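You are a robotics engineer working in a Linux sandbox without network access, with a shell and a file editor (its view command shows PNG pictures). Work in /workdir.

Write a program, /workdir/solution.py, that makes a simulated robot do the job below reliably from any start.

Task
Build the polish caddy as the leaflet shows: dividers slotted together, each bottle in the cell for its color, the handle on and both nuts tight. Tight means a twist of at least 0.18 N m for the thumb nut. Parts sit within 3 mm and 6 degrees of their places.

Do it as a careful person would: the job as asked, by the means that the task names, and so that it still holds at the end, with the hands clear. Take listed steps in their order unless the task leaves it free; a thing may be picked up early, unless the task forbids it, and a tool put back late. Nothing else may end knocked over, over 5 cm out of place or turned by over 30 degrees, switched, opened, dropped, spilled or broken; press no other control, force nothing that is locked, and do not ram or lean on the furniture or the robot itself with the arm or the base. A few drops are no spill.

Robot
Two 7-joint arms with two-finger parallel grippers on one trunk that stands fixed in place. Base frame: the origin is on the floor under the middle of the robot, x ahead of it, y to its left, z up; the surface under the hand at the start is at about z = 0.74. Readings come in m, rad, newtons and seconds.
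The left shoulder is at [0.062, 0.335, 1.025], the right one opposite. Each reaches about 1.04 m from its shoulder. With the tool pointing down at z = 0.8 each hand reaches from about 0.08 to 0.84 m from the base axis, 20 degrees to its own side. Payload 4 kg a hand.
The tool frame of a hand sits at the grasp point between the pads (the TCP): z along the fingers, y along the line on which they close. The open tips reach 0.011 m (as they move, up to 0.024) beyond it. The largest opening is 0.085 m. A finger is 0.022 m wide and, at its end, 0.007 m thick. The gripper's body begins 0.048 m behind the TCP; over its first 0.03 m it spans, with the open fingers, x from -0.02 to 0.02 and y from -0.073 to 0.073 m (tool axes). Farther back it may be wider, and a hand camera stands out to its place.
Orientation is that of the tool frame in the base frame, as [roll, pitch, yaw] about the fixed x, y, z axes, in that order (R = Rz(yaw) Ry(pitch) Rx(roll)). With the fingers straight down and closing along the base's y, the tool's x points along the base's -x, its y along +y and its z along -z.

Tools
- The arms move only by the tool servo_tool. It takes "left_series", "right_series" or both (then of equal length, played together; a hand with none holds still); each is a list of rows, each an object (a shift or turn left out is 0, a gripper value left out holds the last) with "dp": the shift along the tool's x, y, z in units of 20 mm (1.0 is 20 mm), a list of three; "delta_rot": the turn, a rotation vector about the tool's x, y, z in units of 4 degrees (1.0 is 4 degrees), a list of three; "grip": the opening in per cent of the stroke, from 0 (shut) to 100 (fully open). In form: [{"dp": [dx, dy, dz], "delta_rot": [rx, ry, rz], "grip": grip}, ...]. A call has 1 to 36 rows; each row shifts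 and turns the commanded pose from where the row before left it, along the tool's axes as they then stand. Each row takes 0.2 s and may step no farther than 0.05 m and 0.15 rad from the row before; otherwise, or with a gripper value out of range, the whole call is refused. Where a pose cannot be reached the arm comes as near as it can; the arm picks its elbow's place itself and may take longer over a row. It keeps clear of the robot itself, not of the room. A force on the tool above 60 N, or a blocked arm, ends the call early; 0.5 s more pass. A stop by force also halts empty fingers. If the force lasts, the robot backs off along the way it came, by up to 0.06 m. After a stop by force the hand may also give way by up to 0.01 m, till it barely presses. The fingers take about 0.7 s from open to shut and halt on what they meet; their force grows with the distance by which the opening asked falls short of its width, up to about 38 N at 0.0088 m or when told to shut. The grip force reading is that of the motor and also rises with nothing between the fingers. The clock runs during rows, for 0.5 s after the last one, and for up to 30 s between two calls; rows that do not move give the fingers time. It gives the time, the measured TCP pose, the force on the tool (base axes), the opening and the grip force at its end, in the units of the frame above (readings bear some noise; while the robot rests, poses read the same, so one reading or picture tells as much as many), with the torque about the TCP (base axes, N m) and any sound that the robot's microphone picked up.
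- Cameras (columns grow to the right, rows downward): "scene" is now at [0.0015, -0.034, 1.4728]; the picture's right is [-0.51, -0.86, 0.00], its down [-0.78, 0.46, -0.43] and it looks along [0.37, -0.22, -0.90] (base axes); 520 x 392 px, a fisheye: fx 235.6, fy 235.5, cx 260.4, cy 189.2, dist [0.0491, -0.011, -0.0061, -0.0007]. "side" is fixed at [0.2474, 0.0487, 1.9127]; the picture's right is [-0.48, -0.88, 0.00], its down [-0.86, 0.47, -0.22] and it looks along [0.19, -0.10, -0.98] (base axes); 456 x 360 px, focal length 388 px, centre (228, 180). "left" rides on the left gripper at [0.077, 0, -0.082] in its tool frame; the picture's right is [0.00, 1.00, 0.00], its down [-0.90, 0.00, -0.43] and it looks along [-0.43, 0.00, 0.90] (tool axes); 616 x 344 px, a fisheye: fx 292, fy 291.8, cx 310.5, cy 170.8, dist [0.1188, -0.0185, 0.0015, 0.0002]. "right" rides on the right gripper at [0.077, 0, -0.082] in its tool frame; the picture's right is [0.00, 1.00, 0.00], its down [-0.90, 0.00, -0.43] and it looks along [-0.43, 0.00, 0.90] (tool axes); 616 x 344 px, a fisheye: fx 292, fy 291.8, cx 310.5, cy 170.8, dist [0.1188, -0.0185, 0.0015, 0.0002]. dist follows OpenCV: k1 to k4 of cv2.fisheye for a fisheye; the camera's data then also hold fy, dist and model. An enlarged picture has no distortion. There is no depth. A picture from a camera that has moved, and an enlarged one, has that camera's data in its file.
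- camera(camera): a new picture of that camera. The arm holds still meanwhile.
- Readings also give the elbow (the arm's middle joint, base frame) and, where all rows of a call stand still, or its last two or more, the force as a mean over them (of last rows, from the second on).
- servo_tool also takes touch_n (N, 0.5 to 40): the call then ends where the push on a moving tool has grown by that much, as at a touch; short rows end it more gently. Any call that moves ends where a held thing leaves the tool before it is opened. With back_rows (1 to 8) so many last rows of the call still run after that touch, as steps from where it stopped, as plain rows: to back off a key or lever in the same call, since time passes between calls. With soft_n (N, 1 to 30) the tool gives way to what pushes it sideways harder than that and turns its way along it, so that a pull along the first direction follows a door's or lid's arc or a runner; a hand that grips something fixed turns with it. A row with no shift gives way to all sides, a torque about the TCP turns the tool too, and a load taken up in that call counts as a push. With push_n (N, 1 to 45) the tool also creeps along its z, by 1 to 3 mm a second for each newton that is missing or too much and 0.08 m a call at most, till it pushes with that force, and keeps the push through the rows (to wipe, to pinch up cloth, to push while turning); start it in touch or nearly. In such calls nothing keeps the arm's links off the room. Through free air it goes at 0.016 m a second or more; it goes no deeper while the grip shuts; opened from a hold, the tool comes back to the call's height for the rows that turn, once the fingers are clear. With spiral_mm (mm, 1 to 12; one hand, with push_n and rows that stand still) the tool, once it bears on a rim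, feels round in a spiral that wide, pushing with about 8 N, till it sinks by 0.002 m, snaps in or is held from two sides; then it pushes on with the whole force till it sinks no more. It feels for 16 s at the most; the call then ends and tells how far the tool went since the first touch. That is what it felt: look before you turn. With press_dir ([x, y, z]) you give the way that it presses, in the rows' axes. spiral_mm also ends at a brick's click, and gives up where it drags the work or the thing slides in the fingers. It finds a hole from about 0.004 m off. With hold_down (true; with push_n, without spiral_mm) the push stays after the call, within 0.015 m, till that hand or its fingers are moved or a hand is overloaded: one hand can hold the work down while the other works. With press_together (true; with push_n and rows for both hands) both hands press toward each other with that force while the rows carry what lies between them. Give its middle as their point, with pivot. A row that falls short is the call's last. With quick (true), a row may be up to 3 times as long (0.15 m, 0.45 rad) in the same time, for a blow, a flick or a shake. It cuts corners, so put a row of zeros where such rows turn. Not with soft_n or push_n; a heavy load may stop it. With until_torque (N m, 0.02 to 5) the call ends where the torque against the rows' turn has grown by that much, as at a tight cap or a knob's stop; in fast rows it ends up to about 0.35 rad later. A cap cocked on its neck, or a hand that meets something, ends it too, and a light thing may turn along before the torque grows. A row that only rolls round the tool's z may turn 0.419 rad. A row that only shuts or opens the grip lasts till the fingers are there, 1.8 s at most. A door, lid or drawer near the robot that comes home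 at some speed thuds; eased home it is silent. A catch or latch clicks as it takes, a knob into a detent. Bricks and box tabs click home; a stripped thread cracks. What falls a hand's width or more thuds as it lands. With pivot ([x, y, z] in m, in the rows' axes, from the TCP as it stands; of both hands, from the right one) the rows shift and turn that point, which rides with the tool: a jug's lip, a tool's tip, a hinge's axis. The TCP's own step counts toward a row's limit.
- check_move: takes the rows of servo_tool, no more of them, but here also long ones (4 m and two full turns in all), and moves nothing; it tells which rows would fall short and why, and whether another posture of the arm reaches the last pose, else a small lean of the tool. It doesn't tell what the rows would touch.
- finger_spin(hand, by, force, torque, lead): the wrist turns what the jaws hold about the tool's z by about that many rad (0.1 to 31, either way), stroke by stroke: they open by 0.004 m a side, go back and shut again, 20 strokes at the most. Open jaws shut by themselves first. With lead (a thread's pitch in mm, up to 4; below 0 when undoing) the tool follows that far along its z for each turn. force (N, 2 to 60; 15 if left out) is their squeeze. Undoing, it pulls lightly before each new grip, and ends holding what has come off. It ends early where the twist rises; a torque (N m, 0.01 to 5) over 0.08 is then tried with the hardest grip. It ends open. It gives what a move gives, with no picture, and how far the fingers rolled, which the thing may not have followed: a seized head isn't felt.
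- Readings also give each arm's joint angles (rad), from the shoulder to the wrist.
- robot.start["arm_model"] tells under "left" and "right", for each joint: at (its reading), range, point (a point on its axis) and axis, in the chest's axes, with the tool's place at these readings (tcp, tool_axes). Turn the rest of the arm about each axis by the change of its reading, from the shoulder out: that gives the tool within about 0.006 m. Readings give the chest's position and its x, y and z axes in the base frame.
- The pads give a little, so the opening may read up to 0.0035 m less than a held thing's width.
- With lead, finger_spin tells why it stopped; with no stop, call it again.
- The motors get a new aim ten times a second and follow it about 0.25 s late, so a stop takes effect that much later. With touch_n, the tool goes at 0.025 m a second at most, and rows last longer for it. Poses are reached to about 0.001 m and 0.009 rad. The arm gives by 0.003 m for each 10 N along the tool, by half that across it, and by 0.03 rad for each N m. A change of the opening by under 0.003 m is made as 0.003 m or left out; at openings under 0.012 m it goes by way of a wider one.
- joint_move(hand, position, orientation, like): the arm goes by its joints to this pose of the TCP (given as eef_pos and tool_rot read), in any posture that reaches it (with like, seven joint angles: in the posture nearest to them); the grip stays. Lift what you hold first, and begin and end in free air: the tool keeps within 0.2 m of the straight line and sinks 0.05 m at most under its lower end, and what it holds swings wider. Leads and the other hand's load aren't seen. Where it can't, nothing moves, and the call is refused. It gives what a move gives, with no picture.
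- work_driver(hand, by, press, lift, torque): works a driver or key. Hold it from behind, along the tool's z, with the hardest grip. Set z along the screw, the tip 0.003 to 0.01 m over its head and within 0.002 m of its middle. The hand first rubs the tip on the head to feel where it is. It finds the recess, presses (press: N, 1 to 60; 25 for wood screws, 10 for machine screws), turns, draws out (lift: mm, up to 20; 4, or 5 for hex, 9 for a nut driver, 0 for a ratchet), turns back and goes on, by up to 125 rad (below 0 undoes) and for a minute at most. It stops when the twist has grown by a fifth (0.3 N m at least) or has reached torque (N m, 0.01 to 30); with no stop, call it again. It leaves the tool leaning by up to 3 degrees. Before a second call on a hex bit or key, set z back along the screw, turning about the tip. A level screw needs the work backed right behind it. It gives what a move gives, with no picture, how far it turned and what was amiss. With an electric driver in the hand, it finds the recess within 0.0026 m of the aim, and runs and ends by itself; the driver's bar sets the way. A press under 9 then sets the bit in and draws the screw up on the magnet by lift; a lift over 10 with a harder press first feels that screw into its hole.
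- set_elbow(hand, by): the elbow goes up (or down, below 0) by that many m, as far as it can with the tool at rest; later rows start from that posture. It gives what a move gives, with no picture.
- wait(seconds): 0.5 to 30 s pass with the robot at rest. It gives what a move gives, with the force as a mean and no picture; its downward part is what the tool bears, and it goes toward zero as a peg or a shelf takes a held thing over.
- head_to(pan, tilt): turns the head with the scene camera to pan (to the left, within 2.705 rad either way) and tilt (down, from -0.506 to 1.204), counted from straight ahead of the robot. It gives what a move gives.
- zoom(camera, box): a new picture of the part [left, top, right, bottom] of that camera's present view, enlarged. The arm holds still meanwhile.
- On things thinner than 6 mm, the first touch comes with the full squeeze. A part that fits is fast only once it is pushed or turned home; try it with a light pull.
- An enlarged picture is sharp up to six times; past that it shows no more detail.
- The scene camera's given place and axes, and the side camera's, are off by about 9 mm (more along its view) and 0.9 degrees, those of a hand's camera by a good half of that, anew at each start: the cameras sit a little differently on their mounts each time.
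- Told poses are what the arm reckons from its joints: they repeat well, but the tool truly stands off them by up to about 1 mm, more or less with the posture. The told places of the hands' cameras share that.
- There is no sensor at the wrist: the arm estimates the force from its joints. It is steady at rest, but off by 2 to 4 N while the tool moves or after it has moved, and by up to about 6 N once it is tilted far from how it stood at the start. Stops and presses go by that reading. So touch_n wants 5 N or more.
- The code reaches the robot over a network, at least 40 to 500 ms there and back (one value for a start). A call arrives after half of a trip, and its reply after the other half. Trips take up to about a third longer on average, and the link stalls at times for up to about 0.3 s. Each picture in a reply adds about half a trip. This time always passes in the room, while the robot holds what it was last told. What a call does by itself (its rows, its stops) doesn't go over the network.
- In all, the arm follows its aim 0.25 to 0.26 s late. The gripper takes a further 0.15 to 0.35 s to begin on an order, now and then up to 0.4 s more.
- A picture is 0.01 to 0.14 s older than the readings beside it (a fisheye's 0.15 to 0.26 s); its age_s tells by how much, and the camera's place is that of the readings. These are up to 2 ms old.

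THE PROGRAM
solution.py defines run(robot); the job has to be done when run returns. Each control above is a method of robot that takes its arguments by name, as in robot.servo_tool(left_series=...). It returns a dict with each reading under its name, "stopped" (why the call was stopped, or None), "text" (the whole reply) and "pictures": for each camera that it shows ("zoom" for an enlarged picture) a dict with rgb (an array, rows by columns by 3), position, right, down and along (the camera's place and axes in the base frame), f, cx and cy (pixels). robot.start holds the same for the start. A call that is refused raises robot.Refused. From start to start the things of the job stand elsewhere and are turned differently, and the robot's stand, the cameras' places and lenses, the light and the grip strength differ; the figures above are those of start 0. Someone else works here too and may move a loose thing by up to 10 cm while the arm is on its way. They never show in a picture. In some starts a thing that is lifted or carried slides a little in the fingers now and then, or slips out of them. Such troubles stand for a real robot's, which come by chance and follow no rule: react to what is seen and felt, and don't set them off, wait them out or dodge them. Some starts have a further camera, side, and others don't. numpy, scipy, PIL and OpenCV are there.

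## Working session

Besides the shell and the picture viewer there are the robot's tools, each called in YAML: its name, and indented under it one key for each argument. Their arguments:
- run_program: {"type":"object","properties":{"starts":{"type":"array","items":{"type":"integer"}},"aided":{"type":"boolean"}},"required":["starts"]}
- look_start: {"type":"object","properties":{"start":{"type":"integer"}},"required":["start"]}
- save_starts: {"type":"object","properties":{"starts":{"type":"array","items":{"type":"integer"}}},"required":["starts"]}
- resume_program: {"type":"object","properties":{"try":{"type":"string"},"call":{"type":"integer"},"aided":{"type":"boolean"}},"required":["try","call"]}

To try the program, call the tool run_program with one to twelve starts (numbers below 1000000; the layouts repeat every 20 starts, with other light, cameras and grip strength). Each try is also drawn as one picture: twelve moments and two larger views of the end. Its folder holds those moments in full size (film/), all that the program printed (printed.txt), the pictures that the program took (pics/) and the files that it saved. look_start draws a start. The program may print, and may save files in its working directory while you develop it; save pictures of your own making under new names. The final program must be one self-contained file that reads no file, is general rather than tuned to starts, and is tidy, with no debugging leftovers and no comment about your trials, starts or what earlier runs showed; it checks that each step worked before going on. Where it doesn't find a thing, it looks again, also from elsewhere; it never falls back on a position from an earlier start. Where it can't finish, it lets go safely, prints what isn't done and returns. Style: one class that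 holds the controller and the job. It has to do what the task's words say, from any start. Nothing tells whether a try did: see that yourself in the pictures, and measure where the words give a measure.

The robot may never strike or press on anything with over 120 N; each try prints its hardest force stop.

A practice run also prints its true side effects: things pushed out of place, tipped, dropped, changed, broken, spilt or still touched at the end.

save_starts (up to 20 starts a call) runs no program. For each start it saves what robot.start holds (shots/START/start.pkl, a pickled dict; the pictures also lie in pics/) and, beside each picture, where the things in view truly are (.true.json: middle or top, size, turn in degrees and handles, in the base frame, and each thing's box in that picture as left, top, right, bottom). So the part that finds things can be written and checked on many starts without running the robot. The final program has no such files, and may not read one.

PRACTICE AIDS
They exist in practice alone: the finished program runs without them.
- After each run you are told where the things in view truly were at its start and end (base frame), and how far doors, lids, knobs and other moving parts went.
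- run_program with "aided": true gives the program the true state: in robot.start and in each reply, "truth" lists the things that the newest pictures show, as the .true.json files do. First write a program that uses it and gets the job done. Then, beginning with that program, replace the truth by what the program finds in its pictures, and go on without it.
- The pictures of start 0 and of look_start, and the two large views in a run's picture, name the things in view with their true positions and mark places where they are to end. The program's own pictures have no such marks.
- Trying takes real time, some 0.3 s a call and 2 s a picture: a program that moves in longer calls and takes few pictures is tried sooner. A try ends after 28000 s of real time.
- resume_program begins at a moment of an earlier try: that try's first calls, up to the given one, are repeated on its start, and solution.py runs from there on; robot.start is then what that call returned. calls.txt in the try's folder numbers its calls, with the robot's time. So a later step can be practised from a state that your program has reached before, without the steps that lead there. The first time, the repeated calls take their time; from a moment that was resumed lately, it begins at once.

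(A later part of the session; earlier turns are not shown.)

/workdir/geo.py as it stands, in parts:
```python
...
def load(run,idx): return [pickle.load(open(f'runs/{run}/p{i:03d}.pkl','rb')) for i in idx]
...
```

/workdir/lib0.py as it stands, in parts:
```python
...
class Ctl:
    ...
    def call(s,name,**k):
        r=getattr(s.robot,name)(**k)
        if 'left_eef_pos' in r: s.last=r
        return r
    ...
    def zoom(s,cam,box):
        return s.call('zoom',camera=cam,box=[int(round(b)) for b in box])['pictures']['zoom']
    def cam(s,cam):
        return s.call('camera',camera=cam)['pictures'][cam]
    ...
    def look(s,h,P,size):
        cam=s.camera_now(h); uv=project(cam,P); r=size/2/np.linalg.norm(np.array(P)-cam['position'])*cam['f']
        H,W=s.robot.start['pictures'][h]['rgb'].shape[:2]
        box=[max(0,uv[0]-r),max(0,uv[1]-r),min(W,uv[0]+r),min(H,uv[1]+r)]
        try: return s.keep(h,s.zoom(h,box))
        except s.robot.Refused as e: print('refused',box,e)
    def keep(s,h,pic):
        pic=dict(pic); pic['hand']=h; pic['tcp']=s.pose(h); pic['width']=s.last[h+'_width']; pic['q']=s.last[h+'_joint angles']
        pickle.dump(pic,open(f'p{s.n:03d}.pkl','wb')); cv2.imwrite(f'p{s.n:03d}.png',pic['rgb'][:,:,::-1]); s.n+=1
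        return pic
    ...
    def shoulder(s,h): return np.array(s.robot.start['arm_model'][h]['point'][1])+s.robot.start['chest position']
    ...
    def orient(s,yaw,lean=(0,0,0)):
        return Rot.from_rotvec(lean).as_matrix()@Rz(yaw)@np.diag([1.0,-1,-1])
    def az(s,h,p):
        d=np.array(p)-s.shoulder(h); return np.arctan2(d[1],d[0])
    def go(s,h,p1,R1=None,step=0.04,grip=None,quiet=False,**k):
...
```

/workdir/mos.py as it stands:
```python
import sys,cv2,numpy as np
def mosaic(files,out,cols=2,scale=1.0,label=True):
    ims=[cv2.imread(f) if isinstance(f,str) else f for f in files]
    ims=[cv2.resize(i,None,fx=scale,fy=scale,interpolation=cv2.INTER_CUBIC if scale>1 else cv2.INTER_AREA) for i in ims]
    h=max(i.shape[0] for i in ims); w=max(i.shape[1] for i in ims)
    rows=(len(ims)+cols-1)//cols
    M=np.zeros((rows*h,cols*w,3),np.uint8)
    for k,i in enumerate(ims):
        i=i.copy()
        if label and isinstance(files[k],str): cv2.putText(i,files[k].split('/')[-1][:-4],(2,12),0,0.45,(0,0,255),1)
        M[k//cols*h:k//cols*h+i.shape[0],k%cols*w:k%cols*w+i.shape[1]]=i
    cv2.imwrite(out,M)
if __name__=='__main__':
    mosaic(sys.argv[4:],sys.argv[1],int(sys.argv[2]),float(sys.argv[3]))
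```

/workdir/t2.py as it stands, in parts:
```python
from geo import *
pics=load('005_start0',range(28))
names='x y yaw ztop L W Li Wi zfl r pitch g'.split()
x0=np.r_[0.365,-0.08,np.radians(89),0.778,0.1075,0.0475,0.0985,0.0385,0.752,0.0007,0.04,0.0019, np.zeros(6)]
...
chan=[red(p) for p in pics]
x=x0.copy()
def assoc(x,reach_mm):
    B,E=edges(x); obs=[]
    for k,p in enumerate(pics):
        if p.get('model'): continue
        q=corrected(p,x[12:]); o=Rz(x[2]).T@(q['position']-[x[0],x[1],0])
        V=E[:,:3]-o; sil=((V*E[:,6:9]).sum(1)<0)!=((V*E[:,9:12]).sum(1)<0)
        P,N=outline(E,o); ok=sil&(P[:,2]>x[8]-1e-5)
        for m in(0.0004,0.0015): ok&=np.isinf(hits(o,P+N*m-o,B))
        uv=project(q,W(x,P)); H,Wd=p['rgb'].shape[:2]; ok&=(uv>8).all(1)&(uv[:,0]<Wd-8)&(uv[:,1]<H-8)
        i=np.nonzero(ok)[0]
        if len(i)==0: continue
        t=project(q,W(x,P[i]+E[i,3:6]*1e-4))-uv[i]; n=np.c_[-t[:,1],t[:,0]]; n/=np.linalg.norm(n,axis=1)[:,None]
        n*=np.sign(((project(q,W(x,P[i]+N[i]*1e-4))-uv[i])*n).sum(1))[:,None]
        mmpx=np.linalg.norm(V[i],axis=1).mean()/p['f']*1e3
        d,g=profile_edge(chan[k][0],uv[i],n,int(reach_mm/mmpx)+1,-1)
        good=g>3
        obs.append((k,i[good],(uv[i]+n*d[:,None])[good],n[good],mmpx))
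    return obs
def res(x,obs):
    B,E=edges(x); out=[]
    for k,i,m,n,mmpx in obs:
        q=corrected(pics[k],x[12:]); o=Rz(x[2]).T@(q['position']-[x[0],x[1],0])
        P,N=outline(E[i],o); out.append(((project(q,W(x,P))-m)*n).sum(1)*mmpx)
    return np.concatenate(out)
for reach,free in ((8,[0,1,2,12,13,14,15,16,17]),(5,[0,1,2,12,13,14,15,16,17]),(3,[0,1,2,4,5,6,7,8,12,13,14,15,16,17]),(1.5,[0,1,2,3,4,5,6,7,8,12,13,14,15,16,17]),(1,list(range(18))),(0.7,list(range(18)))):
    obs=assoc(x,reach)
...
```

View /workdir/v/a.png

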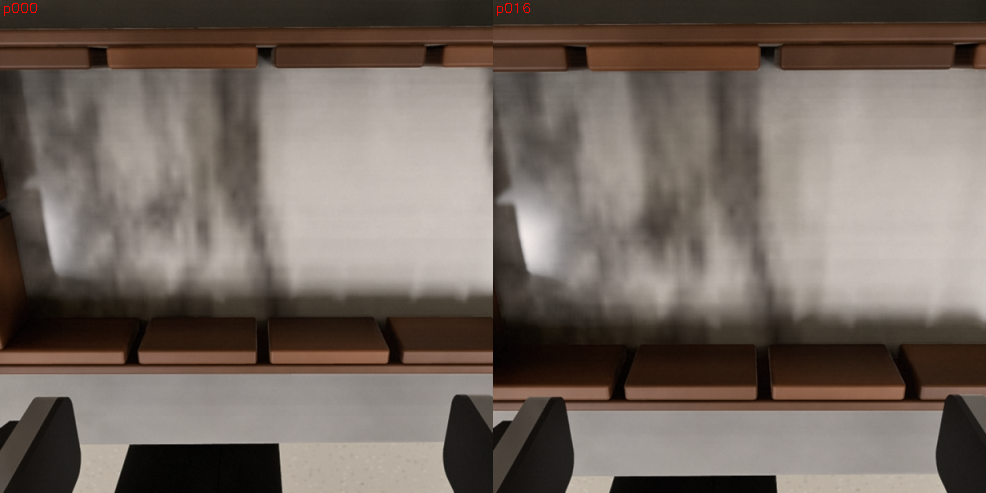

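```bash
cd /workdir; cat > t5.py <<'EOF'
from geo import *
np.set_printoptions(precision=2,suppress=True,linewidth=200)
exec(open('t2.py').read().split('x=x0.copy()')[0].replace("load('005_start0',range(28))","load('006_start0',range(25))"))
exec(open('t2.py').read().split('x=x0.copy()')[1].split('for reach,free')[0])
allp,allc=pics,chan
x=np.r_[0.3647,-0.0805,np.radians(89.6),0.778,0.1075,0.0475,0.0985,0.0385,0.755,0.0008,0.04,0.002,0,-0.0022,-0.0075,0.004,0.004,0.005]
steps=np.cumsum([(0,0,0),(0,0,0),(0,1,0),(0,0.3,0),(0,0.3,0),(0,0.3,0),(0,-0.3,0),(0,-0.3,0),(0.3,0,0),(0.3,0,0),(0.3,0,0),(-0.5,0,0),(-0.5,0,0),(0,0,-3),(0,0,-3),(0,0,-3),(0,0,-10),(0,0,10),(2,0,0),(0,-2,0),(0,0,0),(-2,0,0),(0,2,0),(0,0,-5),(0,0,0)],0)
def gn(x,free,reaches):
    for reach in reaches:
        obs=assoc(x,reach)
        for it in range(3):
            r=res(x,obs); J=np.array([(res(x+np.eye(len(x))[k]*1e-5,obs)-r)/1e-2 for k in free]).T
            w=1/(1+(r/(reach/5))**2); x=x.copy(); x[free]-=1e-3*np.linalg.solve(J.T@(J*w[:,None])+1e-4*np.eye(len(free)),J.T@(w*r))
    return x,np.median(np.abs(r))
pics,chan=allp[:1],allc[:1]; x,_=gn(x,[0,1,2,14],[3,2,1,.6]); print(x*1e3)
out=[]
for k in range(25):
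    pics,chan=allp[k:k+1],allc[k:k+1]
    y,e=gn(x,[0,1,2,14],[1.5,1,.6]); p=pics[0]
    t,R=p['tcp']; C=np.c_[p['right'],p['down'],p['along']]; C0=np.array([[0,1,0],[-0.9029,0,-0.4298],[-0.4298,0,0.9029]]).T
    Rc=C@C0.T; tc=p['position']-Rc@[0.077,0,-0.0824]
    dy=(y-x)*1e3; corr=np.array([-dy[0]+dy[2]*0.02,-dy[1]+dy[2]*0.035,-dy[14]])
    true=tc*1e3+corr
    out.append(np.r_[true-tc*1e3,true-t*1e3,true-steps[k]])
    print(k,'true-cam',corr,'yaw',dy[2].round(2),'true-eef',true-t*1e3,'true-cmd',true-steps[k]-[330,-60,830],'res',e.round(3),'camrot',Rot.from_matrix(Rc@np.diag([1,-1,-1])).as_rotvec()*1e3)
print(np.std(out,0))
EOF
python3 t5.py
```

```text
[ 365.07  -80.13 1566.27  778.    107.5    47.5    98.5    38.5   755.      0.8    40.      2.      0.     -2.2    -8.09    4.      4.      5.  ]
0 true-cam [-0.  0. -0.] yaw -0.01 true-eef [-0.17  0.18  0.48] true-cmd [-1.27  1.18  0.18] res 0.051 camrot [ 2.41 -0.29 -4.91]
1 true-cam [-0.    0.04  0.03] yaw -0.07 true-eef [-0.18  0.23  0.51] true-cmd [-1.28  1.23  0.11] res 0.06 camrot [ 2.53 -0.24 -4.89]
2 true-cam [-0.11  0.1  -0.05] yaw 0.14 true-eef [-0.42  0.08  0.57] true-cmd [-0.72  1.08  0.17] res 0.049 camrot [ 2.41  0.27 -4.96]
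3 true-cam [-0.12  0.11 -0.03] yaw 0.16 true-eef [-0.34  0.19  0.5 ] true-cmd [-0.74  0.79  0.1 ] res 0.049 camrot [ 2.46  0.31 -4.96]
4 true-cam [-0.11  0.11 -0.02] yaw 0.15 true-eef [-0.34  0.2   0.51] true-cmd [-0.74  0.5   0.11] res 0.051 camrot [ 2.51  0.31 -4.98]
5 true-cam [-0.14  0.06  0.33] yaw -0.09 true-eef [-0.21 -0.07  0.5 ] true-cmd [-1.11  1.53  0.2 ] res 0.05 camrot [ 2.29 -0.36 -5.03]
6 true-cam [-0.16  0.06  0.33] yaw -0.08 true-eef [-0.24 -0.06  0.41] true-cmd [-1.14  1.84  0.11] res 0.043 camrot [ 2.39 -0.25 -5.05]
7 true-cam [-0.08  0.14  0.03] yaw -0.54 true-eef [-0.06  0.32  0.93] true-cmd [-0.76  1.52  0.23] res 0.052 camrot [ 2.32 -0.09 -5.1 ]
8 true-cam [-0.08 -0.01  0.12] yaw -0.33 true-eef [-0.17  0.18  0.71] true-cmd [-1.07  1.38  0.31] res 0.046 camrot [ 2.32 -0.13 -5.1 ]
9 true-cam [-0.09  0.04  0.1 ] yaw -0.33 true-eef [-0.17  0.23  0.69] true-cmd [-1.37  1.43  0.29] res 0.051 camrot [ 2.32 -0.11 -5.1 ]
10 true-cam [0.09 0.09 0.26] yaw -0.04 true-eef [-0.19  0.14  0.15] true-cmd [-0.79  0.94  0.25] res 0.053 camrot [ 2.29 -0.18 -4.82]
11 true-cam [-0.05 -0.06 -0.04] yaw -0.41 true-eef [-0.04  0.13  0.47] true-cmd [-1.14  1.43  0.37] res 0.055 camrot [ 2.3  -0.   -5.14]
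12 true-cam [-0.01 -0.06  0.01] yaw -0.48 true-eef [-0.12  0.12  0.42] true-cmd [-0.62  1.42  0.32] res 0.048 camrot [ 2.37  0.09 -5.05]
13 true-cam [-0.2   0.37 -0.11] yaw -0.29 true-eef [-0.09  0.44  0.3 ] true-cmd [-0.69  1.54  0.2 ] res 0.049 camrot [ 2.29  0.05 -4.93]
14 true-cam [0.05 0.1  0.06] yaw -0.24 true-eef [-0.15  0.22  0.56] true-cmd [-0.75  1.52  0.16] res 0.043 camrot [ 2.86 -0.   -5.05]
15 true-cam [0.   0.41 0.14] yaw -0.06 true-eef [0.01 0.3  0.44] true-cmd [-0.69  1.6   0.14] res 0.048 camrot [ 2.51  0.05 -4.93]
16 true-cam [-0.09  0.76  0.18] yaw -0.16 true-eef [ 0.01  1.04 -0.1 ] true-cmd [-0.99  2.34  0.1 ] res 0.06 camrot [ 2.64  0.18 -4.6 ]
17 true-cam [-0.05  0.09  0.24] yaw -0.41 true-eef [-0.03  0.15  0.41] true-cmd [-0.63  1.45  0.51] res 0.04 camrot [ 2.01 -0.36 -5.08]
18 true-cam [ 0.12  0.11 -0.1 ] yaw -0.32 true-eef [-0.29  0.01  0.31] true-cmd [-0.89  1.51  0.31] res 0.046 camrot [ 2.81  0.09 -4.79]
19 true-cam [0.11 0.36 0.02] yaw -0.09 true-eef [0.01 0.36 0.33] true-cmd [-1.19  1.46  0.23] res 0.046 camrot [ 2.62  0.09 -4.91]
20 true-cam [0.22 0.23 0.05] yaw -0.39 true-eef [-0.08  0.2   0.35] true-cmd [-1.08  1.4   0.35] res 0.052 camrot [ 2.48  0.   -4.86]
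21 true-cam [-0.07  0.25  0.26] yaw -0.25 true-eef [-0.04  0.53  0.35] true-cmd [-0.84  1.43  0.35] res 0.051 camrot [ 2.32 -0.27 -5.05]
22 true-cam [0.3  0.08 0.13] yaw -0.23 true-eef [0.12 0.32 0.52] true-cmd [-0.58  1.52  0.12] res 0.049 camrot [ 2.25 -0.22 -4.7 ]
23 true-cam [-0.09  0.18  0.37] yaw -0.07 true-eef [0.12 0.34 0.36] true-cmd [-0.48  1.34  0.56] res 0.052 camrot [ 2.29 -0.11 -4.72]
24 true-cam [-0.12  0.28  0.39] yaw -0.01 true-eef [0.09 0.43 0.38] true-cmd [-0.51  1.43  0.58] res 0.053 camrot [ 2.31 -0.13 -4.68]
[0.12 0.18 0.15 0.14 0.22 0.19 0.26 0.33 0.14]
```

```bash
cd /workdir; cat > e4.py <<'EOF'
def run(robot):
    c=Ctl(robot); d=np.radians
    T=[t for t in robot.start['truth'] if t['name']=='caddy base']
    park={'left':[0.3,0.55,1.08],'right':[0.3,-0.55,1.08]}
    for h in ('left','right'):
        c.go(h,park[h],c.orient(c.az(h,park[h])))
    c.call('head_to',pan=0.15,tilt=0.62)
    r=robot.zoom(camera='scene',box=[150,120,370,290]); c.keep('left',r['pictures']['zoom'])   #0
    c.call('head_to',pan=-0.1,tilt=0.98)
    r=robot.zoom(camera='scene',box=[80,40,440,340]); c.keep('left',r['pictures']['zoom'])   #1
    T+=[t for t in r['truth'] if t['name']=='caddy base']
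    C=np.array(T[0]['centre'])
    for h,s in (('left',1),('right',-1)):
        c.go(h,[0.55,0.2 if s>0 else -0.35,1.08],c.orient(0,[0,-d(18),0]))
        c.keep(h,c.cam(h))                      #2 / 15
        c.keep(h,c.zoom(h,[0,0,344,344]))
        c.keep(h,c.zoom(h,[272,0,616,344]))
        c.keep(h,c.zoom(h,[100,195,240,335]))   #5 / 18
        c.keep(h,c.zoom(h,[380,195,520,335]))
        c.keep(h,c.zoom(h,[140,4,480,344]))     #7 / 20
        S=c.shoulder(h); v=C[:2]-S[:2]; n=np.linalg.norm(v); P=S[:2]+v/n*min(n,0.66)
        for z in (0.93,1.01):
            for a in (-80,0,80):
                c.go(h,[P[0],P[1],z],c.orient(c.az(h,C)+d(a*(1 if z<1 else -1))))
                c.look(h,C,0.30)                #8..13 / 21..26
        c.keep(h,c.cam(h))
        c.go(h,park[h],c.orient(c.az(h,park[h])))
EOF
cat lib0.py e4.py > solution.py
```

```text
(no output)
```

run_program:
  starts: [0,1,2,3,4,5,6,7,8,9]
  aided: true

```text
start 0: the program ran to its end; ended at 84 s after 48 calls; force stops 0; side effects: none; picture: runs/007_start0/film.png
truly, at the start (base frame, m): caddy base middle [0.365, -0.08, 0.759], turned 89.0 degrees; long divider middle [0.612, 0.225, 0.767], turned -84.0 degrees; short divider middle [0.557, 0.278, 0.767], turned -84.0 degrees; short divider middle [0.568, 0.162, 0.767], turned -84.0 degrees; short divider middle [0.507, 0.273, 0.767], turned -84.0 degrees; short divider middle [0.518, 0.158, 0.767], turned -84.0 degrees; gel polish bottle middle [0.36, -0.448, 0.778], turned 141.0 degrees; gel polish bottle middle [0.575, -0.31, 0.778], turned 156.0 degrees; gel polish bottle middle [0.298, -0.569, 0.778], turned 84.0 degrees; gel polish bottle middle [0.393, -0.374, 0.778], turned 101.0 degrees; gel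 polish bottle middle [0.458, -0.414, 0.778], turned -82.0 degrees; gel polish bottle middle [0.46, -0.267, 0.778], turned -147.0 degrees; gel polish bottle middle [0.493, -0.327, 0.778], turned -20.0 degrees; gel polish bottle middle [0.532, -0.226, 0.778], turned 26.0 degrees; gel polish bottle middle [0.464, -0.12, 0.778], turned 131.0 degrees; gel polish bottle middle [0.76, -0.178, 0.778], turned -148.0 degrees
truly, at the end (base frame, m): caddy base middle [0.365, -0.08, 0.759], turned 89.0 degrees; long divider middle [0.612, 0.225, 0.767], turned -84.0 degrees; short divider middle [0.557, 0.278, 0.767], turned -84.0 degrees; short divider middle [0.568, 0.162, 0.767], turned -84.0 degrees; short divider middle [0.507, 0.273, 0.767], turned -84.0 degrees; short divider middle [0.518, 0.158, 0.767], turned -84.0 degrees; gel polish bottle middle [0.36, -0.448, 0.778], turned 141.0 degrees; gel polish bottle middle [0.575, -0.31, 0.778], turned 156.0 degrees; gel polish bottle middle [0.298, -0.569, 0.778], turned 84.0 degrees; gel polish bottle middle [0.393, -0.374, 0.778], turned 101.0 degrees; gel polish bottle middle [0.458, -0.414, 0.778], turned -82.0 degrees; gel polish bottle middle [0.46, -0.267, 0.778], turned -147.0 degrees; gel polish bottle middle [0.493, -0.327, 0.778], turned -20.0 degrees; gel polish bottle middle [0.532, -0.226, 0.778], turned 26.0 degrees; gel polish bottle middle [0.464, -0.12, 0.778], turned 131.0 degrees; gel polish bottle middle [0.76, -0.178, 0.778], turned -148.0 degrees
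1.4   0.02] None 6.3
right go [ 0.3  -0.55  1.08] err [-0.1 -0.3  0.4] [ 0.27 -0.01 -0.06] F [-0.1, -0.4, 0.2] q [ 0.3   0.03  1.11  1.73 -0.04  1.4   0.07] None 10.9
left go [0.55 0.2  1.08] err [0.1 0.9 1. ] [ 0.03 -0.22 -0.16] F [-0.6, 0.0, 0.3] q [ 0.21  0.26 -0.13  1.5   0.15  1.09 -0.38] None 19.6
left go [ 0.365 -0.08   0.93 ] err [ 0.2 -1.5  1.6] [0.06 0.23 0.17] F [-1.2, -0.2, -1.1] q [ 0.54  0.68 -0.68  1.42  0.44  1.19  1.06] None 28.2
left go [ 0.365 -0.08   0.93 ] err [ 0.2 -0.3 -1.7] [-0.13 -0.21 -0.02] F [-1.1, -0.3, 2.2] q [ 0.74  0.6  -0.32  1.45  0.2   1.12 -0.15] None 32.5
left go [ 0.365 -0.08   0.93 ] err [ 0.9 -0.3  0.9] [-0.34 -0.04 -0.2 ] F [-0.6, -0.2, -0.4] q [ 0.94  0.57  0.03  1.45 -0.02  1.11 -1.36] None 36.2
left go [ 0.365 -0.08   1.01 ] err [-0.2 -0.1  0.5] [ 0.16 -0.11  0.08] F [0.3, -1.7, -1.3] q [ 0.95  0.51  0.03  1.29 -0.01  1.34 -1.38] None 38.2
left go [ 0.365 -0.08   1.01 ] err [-0.3 -0.3  0. ] [ 0.26 -0.07 -0.19] F [-0.3, -0.9, 0.5] q [ 0.77  0.53 -0.29  1.28  0.15  1.35 -0.1 ] None 42.0
left go [ 0.365 -0.08   1.01 ] err [-0.2 -0.4  0.2] [-0.14  0.18  0.17] F [0.4, 0.2, -0.1] q [ 0.59  0.58 -0.61  1.28  0.32  1.38  1.15] None 45.6
left go [0.3  0.55 1.08] err [-0.4 -1.1  0.6] [ 0.22 -0.11 -0.12] F [-0.9, 0.0, -1.2] q [-0.45  0.03  0.3   1.72 -0.01  1.39  0.02] None 53.0
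right go [ 0.55 -0.35  1.08] err [ 0.2  0.5 -1.2] [-0.47  0.01  0.02] F [1.1, 0.2, 0.1] q [ 0.59  0.25  0.83  1.59 -0.27  1.08  0.28] None 55.8
right go [ 0.365 -0.08   0.93 ] err [-0.1  0.3  0.7] [-0.14 -0.03 -0.03] F [2.2, -0.4, -0.6] q [ 1.29  0.41  0.83  1.87 -0.35  1.01 -1.01] None 62.5
right go [ 0.365 -0.08   0.93 ] err [0.3 0.2 0.2] [0.36 0.16 0.07] F [1.4, 0.4, -0.5] q [ 1.03  0.35  0.47  1.87 -0.2   0.97  0.22] None 66.1
right go [ 0.365 -0.08   0.93 ] err [0.4 0.5 0.2] [-0.26 -0.11  0.06] F [0.5, 0.8, 0.3] q [ 0.8   0.34  0.15  1.86 -0.05  0.96  1.47] None 69.8
right go [ 0.365 -0.08   1.01 ] err [-1.  -0.1  0.7] [ 0.39 -0.21 -0.06] F [1.6, 0.7, 1.5] q [ 0.79  0.23  0.14  1.71 -0.04  1.19  1.45] None 71.8
right go [ 0.365 -0.08   1.01 ] err [ 0.9 -0.6 -1.3] [ 0.07  0.06 -0.33] F [-0.5, -0.6, -2.1] q [ 0.96  0.25  0.36  1.71 -0.1   1.2   0.12] None 75.6
right go [ 0.365 -0.08   1.01 ] err [-0.4  0.3 -0.6] [0.   0.15 0.14] F [1.4, 0.2, -0.3] q [ 1.19  0.27  0.66  1.71 -0.18  1.22 -1.18] None 79.2
right go [ 0.3  -0.55  1.08] err [ 1.  -0.1  2.5] [ 0.07 -0.06  0.17] F [1.2, -0.1, -0.4] q [ 1.04 -0.31  1.46  1.73  0.31  1.45 -0.36] None 83.8

start 1: the program ran to its end; ended at 69 s after 48 calls; force stops 0; side effects: none; picture: runs/007_start1/film.png
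truly, at the start (base frame, m): caddy base middle [0.522, -0.004, 0.759], turned -87.0 degrees; long divider middle [0.568, 0.318, 0.767], turned -89.0 degrees; short divider middle [0.517, 0.376, 0.767], turned -89.0 degrees; short divider middle [0.519, 0.26, 0.767], turned -89.0 degrees; short divider middle [0.467, 0.375, 0.767], turned -89.0 degrees; short divider middle [0.469, 0.259, 0.767], turned -89.0 degrees; gel polish bottle middle [0.405, -0.244, 0.778], turned 73.0 degrees; gel polish bottle middle [0.367, -0.05, 0.778], turned -153.0 degrees; gel polish bottle middle [0.424, -0.177, 0.778], turned 131.0 degrees; gel polish bottle middle [0.695, -0.414, 0.778], turned 21.0 degrees; gel polish bottle middle [0.692, -0.143, 0.778], turned 77.0 degrees; gel polish bottle middle [0.55, -0.241, 0.778], turned -26.0 degrees; gel polish bottle middle [0.587, -0.391, 0.778], turned -70.0 degrees; gel polish bottle middle [0.627, -0.29, 0.778], turned 26.0 degrees; gel polish bottle middle [0.452, -0.346, 0.778], turned 67.0 degrees; gel polish bottle middle [0.368, 0.011, 0.778], turned -23.0 degrees
truly, at the end (base frame, m): caddy base middle [0.522, -0.004, 0.759], turned -87.0 degrees; long divider middle [0.568, 0.318, 0.767], turned -89.0 degrees; short divider middle [0.517, 0.376, 0.767], turned -89.0 degrees; short divider middle [0.519, 0.26, 0.767], turned -89.0 degrees; short divider middle [0.467, 0.375, 0.767], turned -89.0 degrees; short divider middle [0.469, 0.259, 0.767], turned -89.0 degrees; gel polish bottle middle [0.405, -0.244, 0.778], turned 73.0 degrees; gel polish bottle middle [0.367, -0.05, 0.778], turned -153.0 degrees; gel polish bottle middle [0.424, -0.177, 0.778], turned 131.0 degrees; gel polish bottle middle [0.695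, -0.414, 0.778], turned 21.0 degrees; gel polish bottle middle [0.692, -0.143, 0.778], turned 77.0 degrees; gel polish bottle middle [0.55, -0.241, 0.778], turned -26.0 degrees; gel polish bottle middle [0.587, -0.391, 0.778], turned -70.0 degrees; gel polish bottle middle [0.627, -0.29, 0.778], turned 26.0 degrees; gel polish bottle middle [0.452, -0.346, 0.778], turned 67.0 degrees; gel polish bottle middle [0.368, 0.011, 0.778], turned -23.0 degrees
 None 6.2
right go [ 0.3  -0.55  1.08] err [-0.3 -0.1  0. ] [-0.1  -0.06 -0.61] F [-0.9, -0.7, -0.9] q [-1.09  0.05 -0.36  1.7   0.02  1.39 -0.01] None 12.5
left go [0.55 0.2  1.08] err [ 0.   1.6 -0.6] [-0.2  -0.22  0.22] F [0.0, 0.6, -1.7] q [-0.01  0.28 -0.44  1.49  0.26  1.1  -0.48] None 19.3
left go [ 0.522 -0.004  0.93 ] err [-0.9  1.4 -1.3] [ 0.42  0.21 -0.18] F [-1.6, -1.4, -1.6] q [ 0.25  0.85 -0.82  1.18  0.6   1.35  1.02] None 24.2
left go [ 0.522 -0.004  0.93 ] err [ 0.1 -0.5  0.3] [-0.02  0.01 -0.08] F [-0.2, 0.1, -0.3] q [ 0.38  0.77 -0.5   1.19  0.36  1.27 -0.23] None 28.0
left go [ 0.522 -0.004  0.93 ] err [ 0.5 -0.4  0.6] [-0.35 -0.18  0.02] F [-0.9, 0.4, -2.4] q [ 0.53  0.71 -0.18  1.2   0.12  1.23 -1.47] None 30.7
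left go [ 0.522 -0.004  1.01 ] err [-0.4 -0.6 -0.1] [0.15 0.14 0.02] F [0.3, -0.4, -2.6] q [ 0.55  0.67 -0.17  1.02  0.1   1.46 -1.45] None 31.9
left go [ 0.522 -0.004  1.01 ] err [-0.1  0.3 -0.6] [ 0.28 -0.35 -0.08] F [-1.1, -1.2, -1.6] q [ 0.41  0.71 -0.49  1.02  0.32  1.48 -0.19] None 34.8
left go [ 0.522 -0.004  1.01 ] err [0.  0.1 0.8] [-0.27  0.36 -0.01] F [-1.5, -0.5, -0.9] q [ 0.3   0.77 -0.77  1.    0.5   1.53  1.1 ] None 37.8
left go [0.3  0.55 1.08] err [-0.9 -0.2  0.1] [ 0.01 -0.15  0.12] F [-0.6, 0.1, -2.0] q [-0.78  0.04 -0.04  1.71  0.    1.39  0.02] None 43.5
right go [ 0.55 -0.35  1.08] err [-0.3 -0.1  0.6] [0.2  0.01 0.29] F [-0.2, -0.7, -0.3] q [-0.63  0.29 -0.76  1.54  0.24  1.08 -0.16] None 46.7
right go [ 0.522 -0.004  0.93 ] err [ 0.3 -0.1 -0.6] [-0.35  0.1  -0.25] F [0.0, 0.3, -0.1] q [ 0.37  0.76 -0.5   1.2   0.35  1.27 -1.64] None 50.3
right go [ 0.522 -0.004  0.93 ] err [0.2 0.1 1. ] [ 0.14 -0.04  0.03] F [0.4, -1.2, 0.2] q [ 0.23  0.84 -0.83  1.2   0.6   1.34 -0.39] None 53.3
right go [ 0.522 -0.004  0.93 ] err [0.6 0.7 0.3] [ 0.35 -0.06  0.12] F [0.5, -0.9, -0.9] q [ 0.14  0.95 -1.12  1.2   0.83  1.44  0.87] None 56.8
right go [ 0.522 -0.004  1.01 ] err [-0.1  0.3 -0.1] [-0.06  0.13  0.18] F [-1.2, -0.5, -1.8] q [ 0.18  0.88 -1.15  1.03  0.78  1.63  0.94] None 57.9
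right go [ 0.522 -0.004  1.01 ] err [-0.2  0.5 -0.4] [ 0.05 -0.11 -0.32] F [0.3, -0.6, -0.8] q [ 0.25  0.78 -0.87  1.03  0.57  1.54 -0.35] None 61.0
right go [ 0.522 -0.004  1.01 ] err [0.1 0.1 0.1] [-0.31 -0.02  0.04] F [0.9, -0.1, -0.3] q [ 0.37  0.71 -0.55  1.03  0.35  1.48 -1.61] None 63.9
right go [ 0.3  -0.55  1.08] err [ 1.6 -0.5 -1.3] [ 0.15 -0.14  0.25] F [-0.1, -1.8, -0.9] q [-0.89  0.05 -0.15  1.7   0.    1.39  0.02] None 68.6

start 2: the program ran to its end; ended at 90 s after 48 calls; force stops 0; side effects: none; picture: runs/007_start2/film.png
truly, at the start (base frame, m): caddy base middle [0.359, -0.133, 0.759], turned -97.0 degrees; long divider middle [0.46, 0.17, 0.767], turned -90.0 degrees; short divider middle [0.41, 0.228, 0.767], turned -90.0 degrees; short divider middle [0.41, 0.112, 0.767], turned -90.0 degrees; short divider middle [0.36, 0.228, 0.767], turned -90.0 degrees; short divider middle [0.36, 0.112, 0.767], turned -90.0 degrees; gel polish bottle middle [0.377, -0.456, 0.778], turned 22.0 degrees; gel polish bottle middle [0.478, -0.248, 0.778], turned -65.0 degrees; gel polish bottle middle [0.451, -0.52, 0.778], turned 174.0 degrees; gel polish bottle middle [0.297, -0.647, 0.778], turned 43.0 degrees; gel polish bottle middle [0.473, -0.314, 0.778], turned -45.0 degrees; gel polish bottle middle [0.278, -0.497, 0.778], turned -143.0 degrees; gel polish bottle middle [0.532, -0.417, 0.778], turned 118.0 degrees; gel polish bottle middle [0.277, -0.372, 0.778], turned -129.0 degrees; gel polish bottle middle [0.376, -0.582, 0.778], turned 97.0 degrees; gel polish bottle middle [0.464, -0.407, 0.778], turned -44.0 degrees
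truly, at the end (base frame, m): caddy base middle [0.359, -0.133, 0.759], turned -97.0 degrees; long divider middle [0.46, 0.17, 0.767], turned -90.0 degrees; short divider middle [0.41, 0.228, 0.767], turned -90.0 degrees; short divider middle [0.41, 0.112, 0.767], turned -90.0 degrees; short divider middle [0.36, 0.228, 0.767], turned -90.0 degrees; short divider middle [0.36, 0.112, 0.767], turned -90.0 degrees; gel polish bottle middle [0.377, -0.456, 0.778], turned 22.0 degrees; gel polish bottle middle [0.478, -0.248, 0.778], turned -65.0 degrees; gel polish bottle middle [0.451, -0.52, 0.778], turned 174.0 degrees; gel polish bottle middle [0.297, -0.647, 0.778], turned 43.0 degrees; gel polish bottle middle [0.473, -0.314, 0.778], turned -45.0 degrees; gel polish bottle middle [0.278, -0.497, 0.778], turned -143.0 degrees; gel polish bottle middle [0.532, -0.417, 0.778], turned 118.0 degrees; gel polish bottle middle [0.277, -0.372, 0.778], turned -129.0 degrees; gel polish bottle middle [0.376, -0.582, 0.778], turned 97.0 degrees; gel polish bottle middle [0.464, -0.407, 0.778], turned -44.0 degrees
.03  1.4   0.05] None 6.4
right go [ 0.3  -0.55  1.08] err [-0.5  0.3  0.1] [-0.01 -0.15 -0.02] F [0.5, 0.2, 0.7] q [-0.31  0.03  0.45  1.73 -0.01  1.39  0.04] None 10.9
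left go [0.55 0.2  1.08] err [0.4 1.3 0.5] [ 0.03 -0.11  0.13] F [0.5, 1.1, 1.8] q [ 0.66  0.26  0.46  1.51 -0.05  1.09 -0.22] None 19.8
left go [ 0.359 -0.133  0.93 ] err [-0.9 -0.3 -0.3] [ 0.05 -0.19  0.12] F [0.2, 3.2, 2.2] q [ 0.91  0.67 -0.17  1.29  0.12  1.19  1.32] None 30.0
left go [ 0.359 -0.133  0.93 ] err [ 0.  -0.4 -0.4] [-0.26  0.42 -0.24] F [-1.1, 1.6, 1.3] q [ 1.07  0.66  0.14  1.29 -0.1   1.19  0.09] None 33.7
left go [ 0.359 -0.133  0.93 ] err [ 0.8 -0.3 -0.8] [ 0.1  -0.15 -0.03] F [0.7, -0.4, 2.2] q [ 1.27  0.7   0.51  1.3  -0.34  1.23 -1.14] None 37.6
left go [ 0.359 -0.133  1.01 ] err [-0.3  0.1  0.5] [ 0.19 -0.23 -0.03] F [-0.1, 1.0, 0.7] q [ 1.26  0.63  0.52  1.14 -0.3   1.44 -1.18] None 40.1
left go [ 0.359 -0.133  1.01 ] err [-0.3  0.   0.3] [ 0.15 -0.02 -0.01] F [1.2, 0.7, 1.7] q [ 1.1   0.61  0.2   1.13 -0.12  1.42  0.09] None 44.0
left go [ 0.359 -0.133  1.01 ] err [ 0.3 -0.4  0.1] [-0.18  0.07 -0.34] F [-0.3, 2.7, 1.2] q [ 0.94  0.61 -0.11  1.12  0.06  1.41  1.37] None 47.6
left go [0.3  0.55 1.08] err [-4.6  1.   1.4] [0.07 0.06 0.33] F [-1.9, -0.3, 0.6] q [ 0.08  0.01  0.86  1.74 -0.01  1.4   0.04] None 54.8
right go [ 0.55 -0.35  1.08] err [-0.5 -0.6 -0.5] [-0.09  0.01  0.09] F [0.7, -0.7, 0.9] q [ 0.04  0.2   0.12  1.57 -0.05  1.06  0.09] None 58.4
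right go [ 0.359 -0.133  0.93 ] err [-1.4  0.3 -0.8] [-0.27  0.03  0.2 ] F [0.1, -0.1, -0.3] q [ 0.6   0.26  0.01  1.96  0.    0.92 -1.38] None 65.5
right go [ 0.359 -0.133  0.93 ] err [1.  0.8 0.8] [ 0.23  0.02 -0.27] F [0.9, 0.2, 0.0] q [ 0.37  0.28 -0.25  1.96  0.08  0.92 -0.07] None 69.9
right go [ 0.359 -0.133  0.93 ] err [ 0.5 -0.6 -0.2] [ 0.29 -0.09  0.35] F [0.3, -1.1, 0.0] q [ 0.14  0.31 -0.55  1.95  0.2   0.93  1.21] None 73.8
right go [ 0.359 -0.133  1.01 ] err [0.2 1.  0.5] [-0.17 -0.04 -0.4 ] F [0.8, -0.2, -0.9] q [ 0.11  0.21 -0.57  1.78  0.12  1.19  1.27] None 76.2
right go [ 0.359 -0.133  1.01 ] err [ 0.   0.1 -0.4] [-0.13  0.26  0.02] F [0.4, 0.8, -0.8] q [ 0.27  0.19 -0.36  1.79  0.07  1.18 -0.06] None 79.9
right go [ 0.359 -0.133  1.01 ] err [-0.4 -0.4 -0.3] [ 0.06 -0.07  0.03] F [0.5, -0.3, 0.5] q [ 0.42  0.17 -0.18  1.8   0.03  1.18 -1.42] None 83.9
right go [ 0.3  -0.55  1.08] err [ 1.6  0.6 -0.9] [-0.13 -0.11  0.03] F [0.0, -0.9, -0.7] q [-0.25  0.03  0.51  1.73 -0.01  1.39  0.03] None 89.3

start 3: the program ran to its end; ended at 63 s after 48 calls; force stops 0; side effects: none; picture: runs/007_start3/film.png
truly, at the start (base frame, m): caddy base middle [0.539, -0.127, 0.759], turned -89.0 degrees; long divider middle [0.499, 0.21, 0.767], turned -73.0 degrees; short divider middle [0.434, 0.251, 0.767], turned -73.0 degrees; short divider middle [0.468, 0.14, 0.767], turned -73.0 degrees; short divider middle [0.386, 0.237, 0.767], turned -73.0 degrees; short divider middle [0.42, 0.126, 0.767], turned -73.0 degrees; gel polish bottle middle [0.528, -0.495, 0.778], turned -150.0 degrees; gel polish bottle middle [0.365, -0.568, 0.778], turned 171.0 degrees; gel polish bottle middle [0.429, -0.548, 0.778], turned -21.0 degrees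; gel polish bottle middle [0.71, -0.261, 0.778], turned 116.0 degrees; gel polish bottle middle [0.413, -0.378, 0.778], turned -107.0 degrees; gel polish bottle middle [0.38, -0.315, 0.778], turned 146.0 degrees; gel polish bottle middle [0.582, -0.356, 0.778], turned 3.0 degrees; gel polish bottle middle [0.766, -0.295, 0.778], turned 95.0 degrees; gel polish bottle middle [0.616, -0.514, 0.778], turned 53.0 degrees; gel polish bottle middle [0.38, 0.004, 0.778], turned 117.0 degrees
truly, at the end (base frame, m): caddy base middle [0.539, -0.127, 0.759], turned -89.0 degrees; long divider middle [0.499, 0.21, 0.767], turned -73.0 degrees; short divider middle [0.434, 0.251, 0.767], turned -73.0 degrees; short divider middle [0.468, 0.14, 0.767], turned -73.0 degrees; short divider middle [0.386, 0.237, 0.767], turned -73.0 degrees; short divider middle [0.42, 0.126, 0.767], turned -73.0 degrees; gel polish bottle middle [0.528, -0.495, 0.778], turned -150.0 degrees; gel polish bottle middle [0.365, -0.568, 0.778], turned 171.0 degrees; gel polish bottle middle [0.429, -0.548, 0.778], turned -21.0 degrees; gel polish bottle middle [0.71, -0.261, 0.778], turned 116.0 degrees; gel polish bottle middle [0.413, -0.378, 0.778], turned -107.0 degrees; gel polish bottle middle [0.38, -0.315, 0.778], turned 146.0 degrees; gel polish bottle middle [0.582, -0.356, 0.778], turned 3.0 degrees; gel polish bottle middle [0.766, -0.295, 0.778], turned 95.0 degrees; gel polish bottle middle [0.616, -0.514, 0.778], turned 53.0 degrees; gel polish bottle middle [0.38, 0.004, 0.778], turned 117.0 degrees
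right go [ 0.3  -0.55  1.08] err [-0.6 -0.7  0.3] [-0.1  -0.06  0.1 ] F [0.0, 1.9, -0.9] q [ 0.12  0.02  0.9   1.73 -0.02  1.39  0.05] None 10.6
left go [0.55 0.2  1.08] err [ 0.  -0.5  0. ] [-0.02  0.52 -0.01] F [-0.4, 1.2, -0.9] q [ 0.46  0.26  0.19  1.5   0.04  1.1  -0.29] None 16.6
left go [ 0.5373 -0.1254  0.93  ] err [-0.1 -0.   0.7] [-0.02 -0.23 -0.1 ] F [-0.8, -0.8, -0.2] q [ 0.67  0.98 -0.33  0.68  0.27  1.5   1.3 ] None 21.9
left go [ 0.5373 -0.1254  0.93  ] err [0.2 0.5 0.1] [ 0.07 -0.06  0.  ] F [-1.2, -2.0, 0.3] q [ 0.74  0.97 -0.08  0.68  0.07  1.49 -0.02] None 24.9
left go [ 0.5373 -0.1254  0.93  ] err [0.7 0.6 0. ] [-0.01 -0.15  0.1 ] F [-0.7, -1.8, 1.1] q [ 0.81  0.96  0.16  0.69 -0.13  1.49 -1.34] None 27.6
left go [ 0.5373 -0.1254  1.01  ] err [ 0.2  0.5 -0.3] [-0.22  0.05 -0.07] F [-1.7, -1.0, 0.6] q [ 0.79  0.99  0.16  0.39 -0.14  1.77 -1.35] None 29.0
left go [ 0.5373 -0.1254  1.01  ] err [ 0.1 -0.   0.1] [ 0.06  0.1  -0.29] F [-2.1, -1.0, 0.2] q [ 0.76  1.    0.    0.36 -0.    1.78  0.02] None 31.8
left go [ 0.5373 -0.1254  1.01  ] err [-0.3 -0.6 -0.3] [ 0.11 -0.04  0.3 ] F [-1.6, -1.2, 0.6] q [ 0.74  1.   -0.15  0.37  0.13  1.78  1.37] None 34.5
left go [0.3  0.55 1.08] err [ 1.   0.9 -1.6] [-0.27 -0.01 -0.11] F [0.3, -0.4, -0.4] q [-0.12  0.04  0.66  1.73 -0.02  1.39  0.05] None 39.7
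right go [ 0.55 -0.35  1.08] err [-0.2 -0.9 -0.1] [0.02 0.01 0.06] F [1.0, 1.0, 0.3] q [ 0.44  0.22  0.62  1.58 -0.2   1.07  0.23] None 42.9
right go [ 0.539 -0.127  0.93 ] err [0.6 0.8 0.4] [-0.09 -0.17 -0.17] F [0.5, 1.0, 0.2] q [ 0.8   0.66  0.69  1.43 -0.43  1.2  -1.04] None 46.5
right go [ 0.539 -0.127  0.93 ] err [ 1.1 -0.7  1.9] [0.19 0.08 0.33] F [-0.4, 1.0, -0.2] q [ 0.59  0.6   0.34  1.42 -0.21  1.16  0.19] None 49.4
right go [ 0.539 -0.127  0.93 ] err [ 0.1  1.2 -1.1] [ 0.06 -0.01 -0.26] F [-0.7, -0.6, 0.4] q [ 0.39  0.6  -0.01  1.42  0.    1.13  1.4 ] None 52.9
right go [ 0.539 -0.127  1.01 ] err [-0.1 -0.8  0.7] [ 0.19 -0.05 -0.14] F [0.2, 0.4, -1.0] q [ 0.38  0.53 -0.02  1.26  0.01  1.35  1.4 ] None 54.3
right go [ 0.539 -0.127  1.01 ] err [ 0.2  0.5 -1. ] [-0.13  0.07 -0.19] F [-0.2, 0.1, -1.3] q [ 0.58  0.54  0.31  1.26 -0.16  1.36  0.13] None 57.1
right go [ 0.539 -0.127  1.01 ] err [ 0.4 -0.1 -0.2] [-0.21  0.11  0.06] F [-0.8, 1.2, 0.1] q [ 0.76  0.58  0.64  1.27 -0.34  1.4  -1.12] None 59.8
right go [ 0.3  -0.55  1.08] err [ 1.2 -2.  -0.4] [ 0.29 -0.42  0.27] F [0.4, 1.4, -0.5] q [ 0.17  0.03  0.98  1.73 -0.04  1.39  0.08] None 63.3

start 4: the program ran to its end; ended at 74 s after 48 calls; force stops 0; side effects: none; picture: runs/007_start4/film.png
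truly, at the start (base frame, m): caddy base middle [0.584, -0.019, 0.759], turned 94.0 degrees; long divider middle [0.604, 0.298, 0.767], turned -81.0 degrees; short divider middle [0.546, 0.348, 0.767], turned -81.0 degrees; short divider middle [0.563, 0.233, 0.767], turned -81.0 degrees; short divider middle [0.496, 0.34, 0.767], turned -81.0 degrees; short divider middle [0.514, 0.226, 0.767], turned -81.0 degrees; gel polish bottle middle [0.577, -0.535, 0.778], turned -70.0 degrees; gel polish bottle middle [0.695, -0.226, 0.778], turned 66.0 degrees; gel polish bottle middle [0.485, -0.412, 0.778], turned 79.0 degrees; gel polish bottle middle [0.462, -0.028, 0.778], turned -126.0 degrees; gel polish bottle middle [0.417, -0.366, 0.778], turned -117.0 degrees; gel polish bottle middle [0.636, -0.396, 0.778], turned -39.0 degrees; gel polish bottle middle [0.456, -0.088, 0.778], turned 69.0 degrees; gel polish bottle middle [0.492, -0.328, 0.778], turned -33.0 degrees; gel polish bottle middle [0.488, -0.259, 0.778], turned 172.0 degrees; gel polish bottle middle [0.389, -0.011, 0.778], turned 110.0 degrees
truly, at the end (base frame, m): caddy base middle [0.584, -0.019, 0.759], turned 94.0 degrees; long divider middle [0.604, 0.298, 0.767], turned -81.0 degrees; short divider middle [0.546, 0.348, 0.767], turned -81.0 degrees; short divider middle [0.563, 0.233, 0.767], turned -81.0 degrees; short divider middle [0.496, 0.34, 0.767], turned -81.0 degrees; short divider middle [0.514, 0.226, 0.767], turned -81.0 degrees; gel polish bottle middle [0.577, -0.535, 0.778], turned -70.0 degrees; gel polish bottle middle [0.695, -0.226, 0.778], turned 66.0 degrees; gel polish bottle middle [0.485, -0.412, 0.778], turned 79.0 degrees; gel polish bottle middle [0.462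, -0.028, 0.778], turned -126.0 degrees; gel polish bottle middle [0.417, -0.366, 0.778], turned -117.0 degrees; gel polish bottle middle [0.636, -0.396, 0.778], turned -39.0 degrees; gel polish bottle middle [0.456, -0.088, 0.778], turned 69.0 degrees; gel polish bottle middle [0.492, -0.328, 0.778], turned -33.0 degrees; gel polish bottle middle [0.488, -0.259, 0.778], turned 172.0 degrees; gel polish bottle middle [0.389, -0.011, 0.778], turned 110.0 degrees
 1.72 -0.01  1.39  0.03] None 6.2
right go [ 0.3  -0.55  1.08] err [-0.5  0.4 -1.4] [-0.07  0.06 -0.08] F [0.6, 1.8, 0.5] q [-0.78  0.04 -0.03  1.72  0.    1.39  0.01] None 12.5
left go [0.55 0.2  1.08] err [ 1.7  1.5 -2.1] [0.19 0.35 0.41] F [0.9, 1.5, -1.4] q [ 0.05  0.29 -0.36  1.48  0.24  1.11 -0.46] None 19.5
left go [ 0.584 -0.019  0.93 ] err [ 0.1 -1.   0.6] [ 0.07 -0.26 -0.25] F [1.8, -0.1, -0.4] q [ 0.34  0.96 -0.72  0.87  0.58  1.47  1.12] None 26.2
left go [ 0.584 -0.019  0.93 ] err [-0.3  0.  -0.6] [0.05 0.24 0.2 ] F [1.2, -0.8, -1.1] q [ 0.43  0.91 -0.43  0.87  0.34  1.42 -0.16] None 29.5
left go [ 0.584 -0.019  0.93 ] err [-0.6  0.3  1.2] [-0.42 -0.27  0.18] F [0.7, -1.1, -0.4] q [ 0.53  0.86 -0.15  0.9   0.11  1.38 -1.45] None 32.4
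left go [ 0.584 -0.019  1.01 ] err [ 0.1 -0.7 -0.6] [ 0.43 -0.13 -0.22] F [0.9, 0.8, -1.7] q [ 0.55  0.86 -0.13  0.66  0.11  1.63 -1.43] None 33.8
left go [ 0.584 -0.019  1.01 ] err [0.5 0.8 0.2] [-0.17  0.12 -0.15] F [0.6, -1.0, -1.0] q [ 0.46  0.88 -0.4   0.66  0.3   1.64 -0.11] None 37.0
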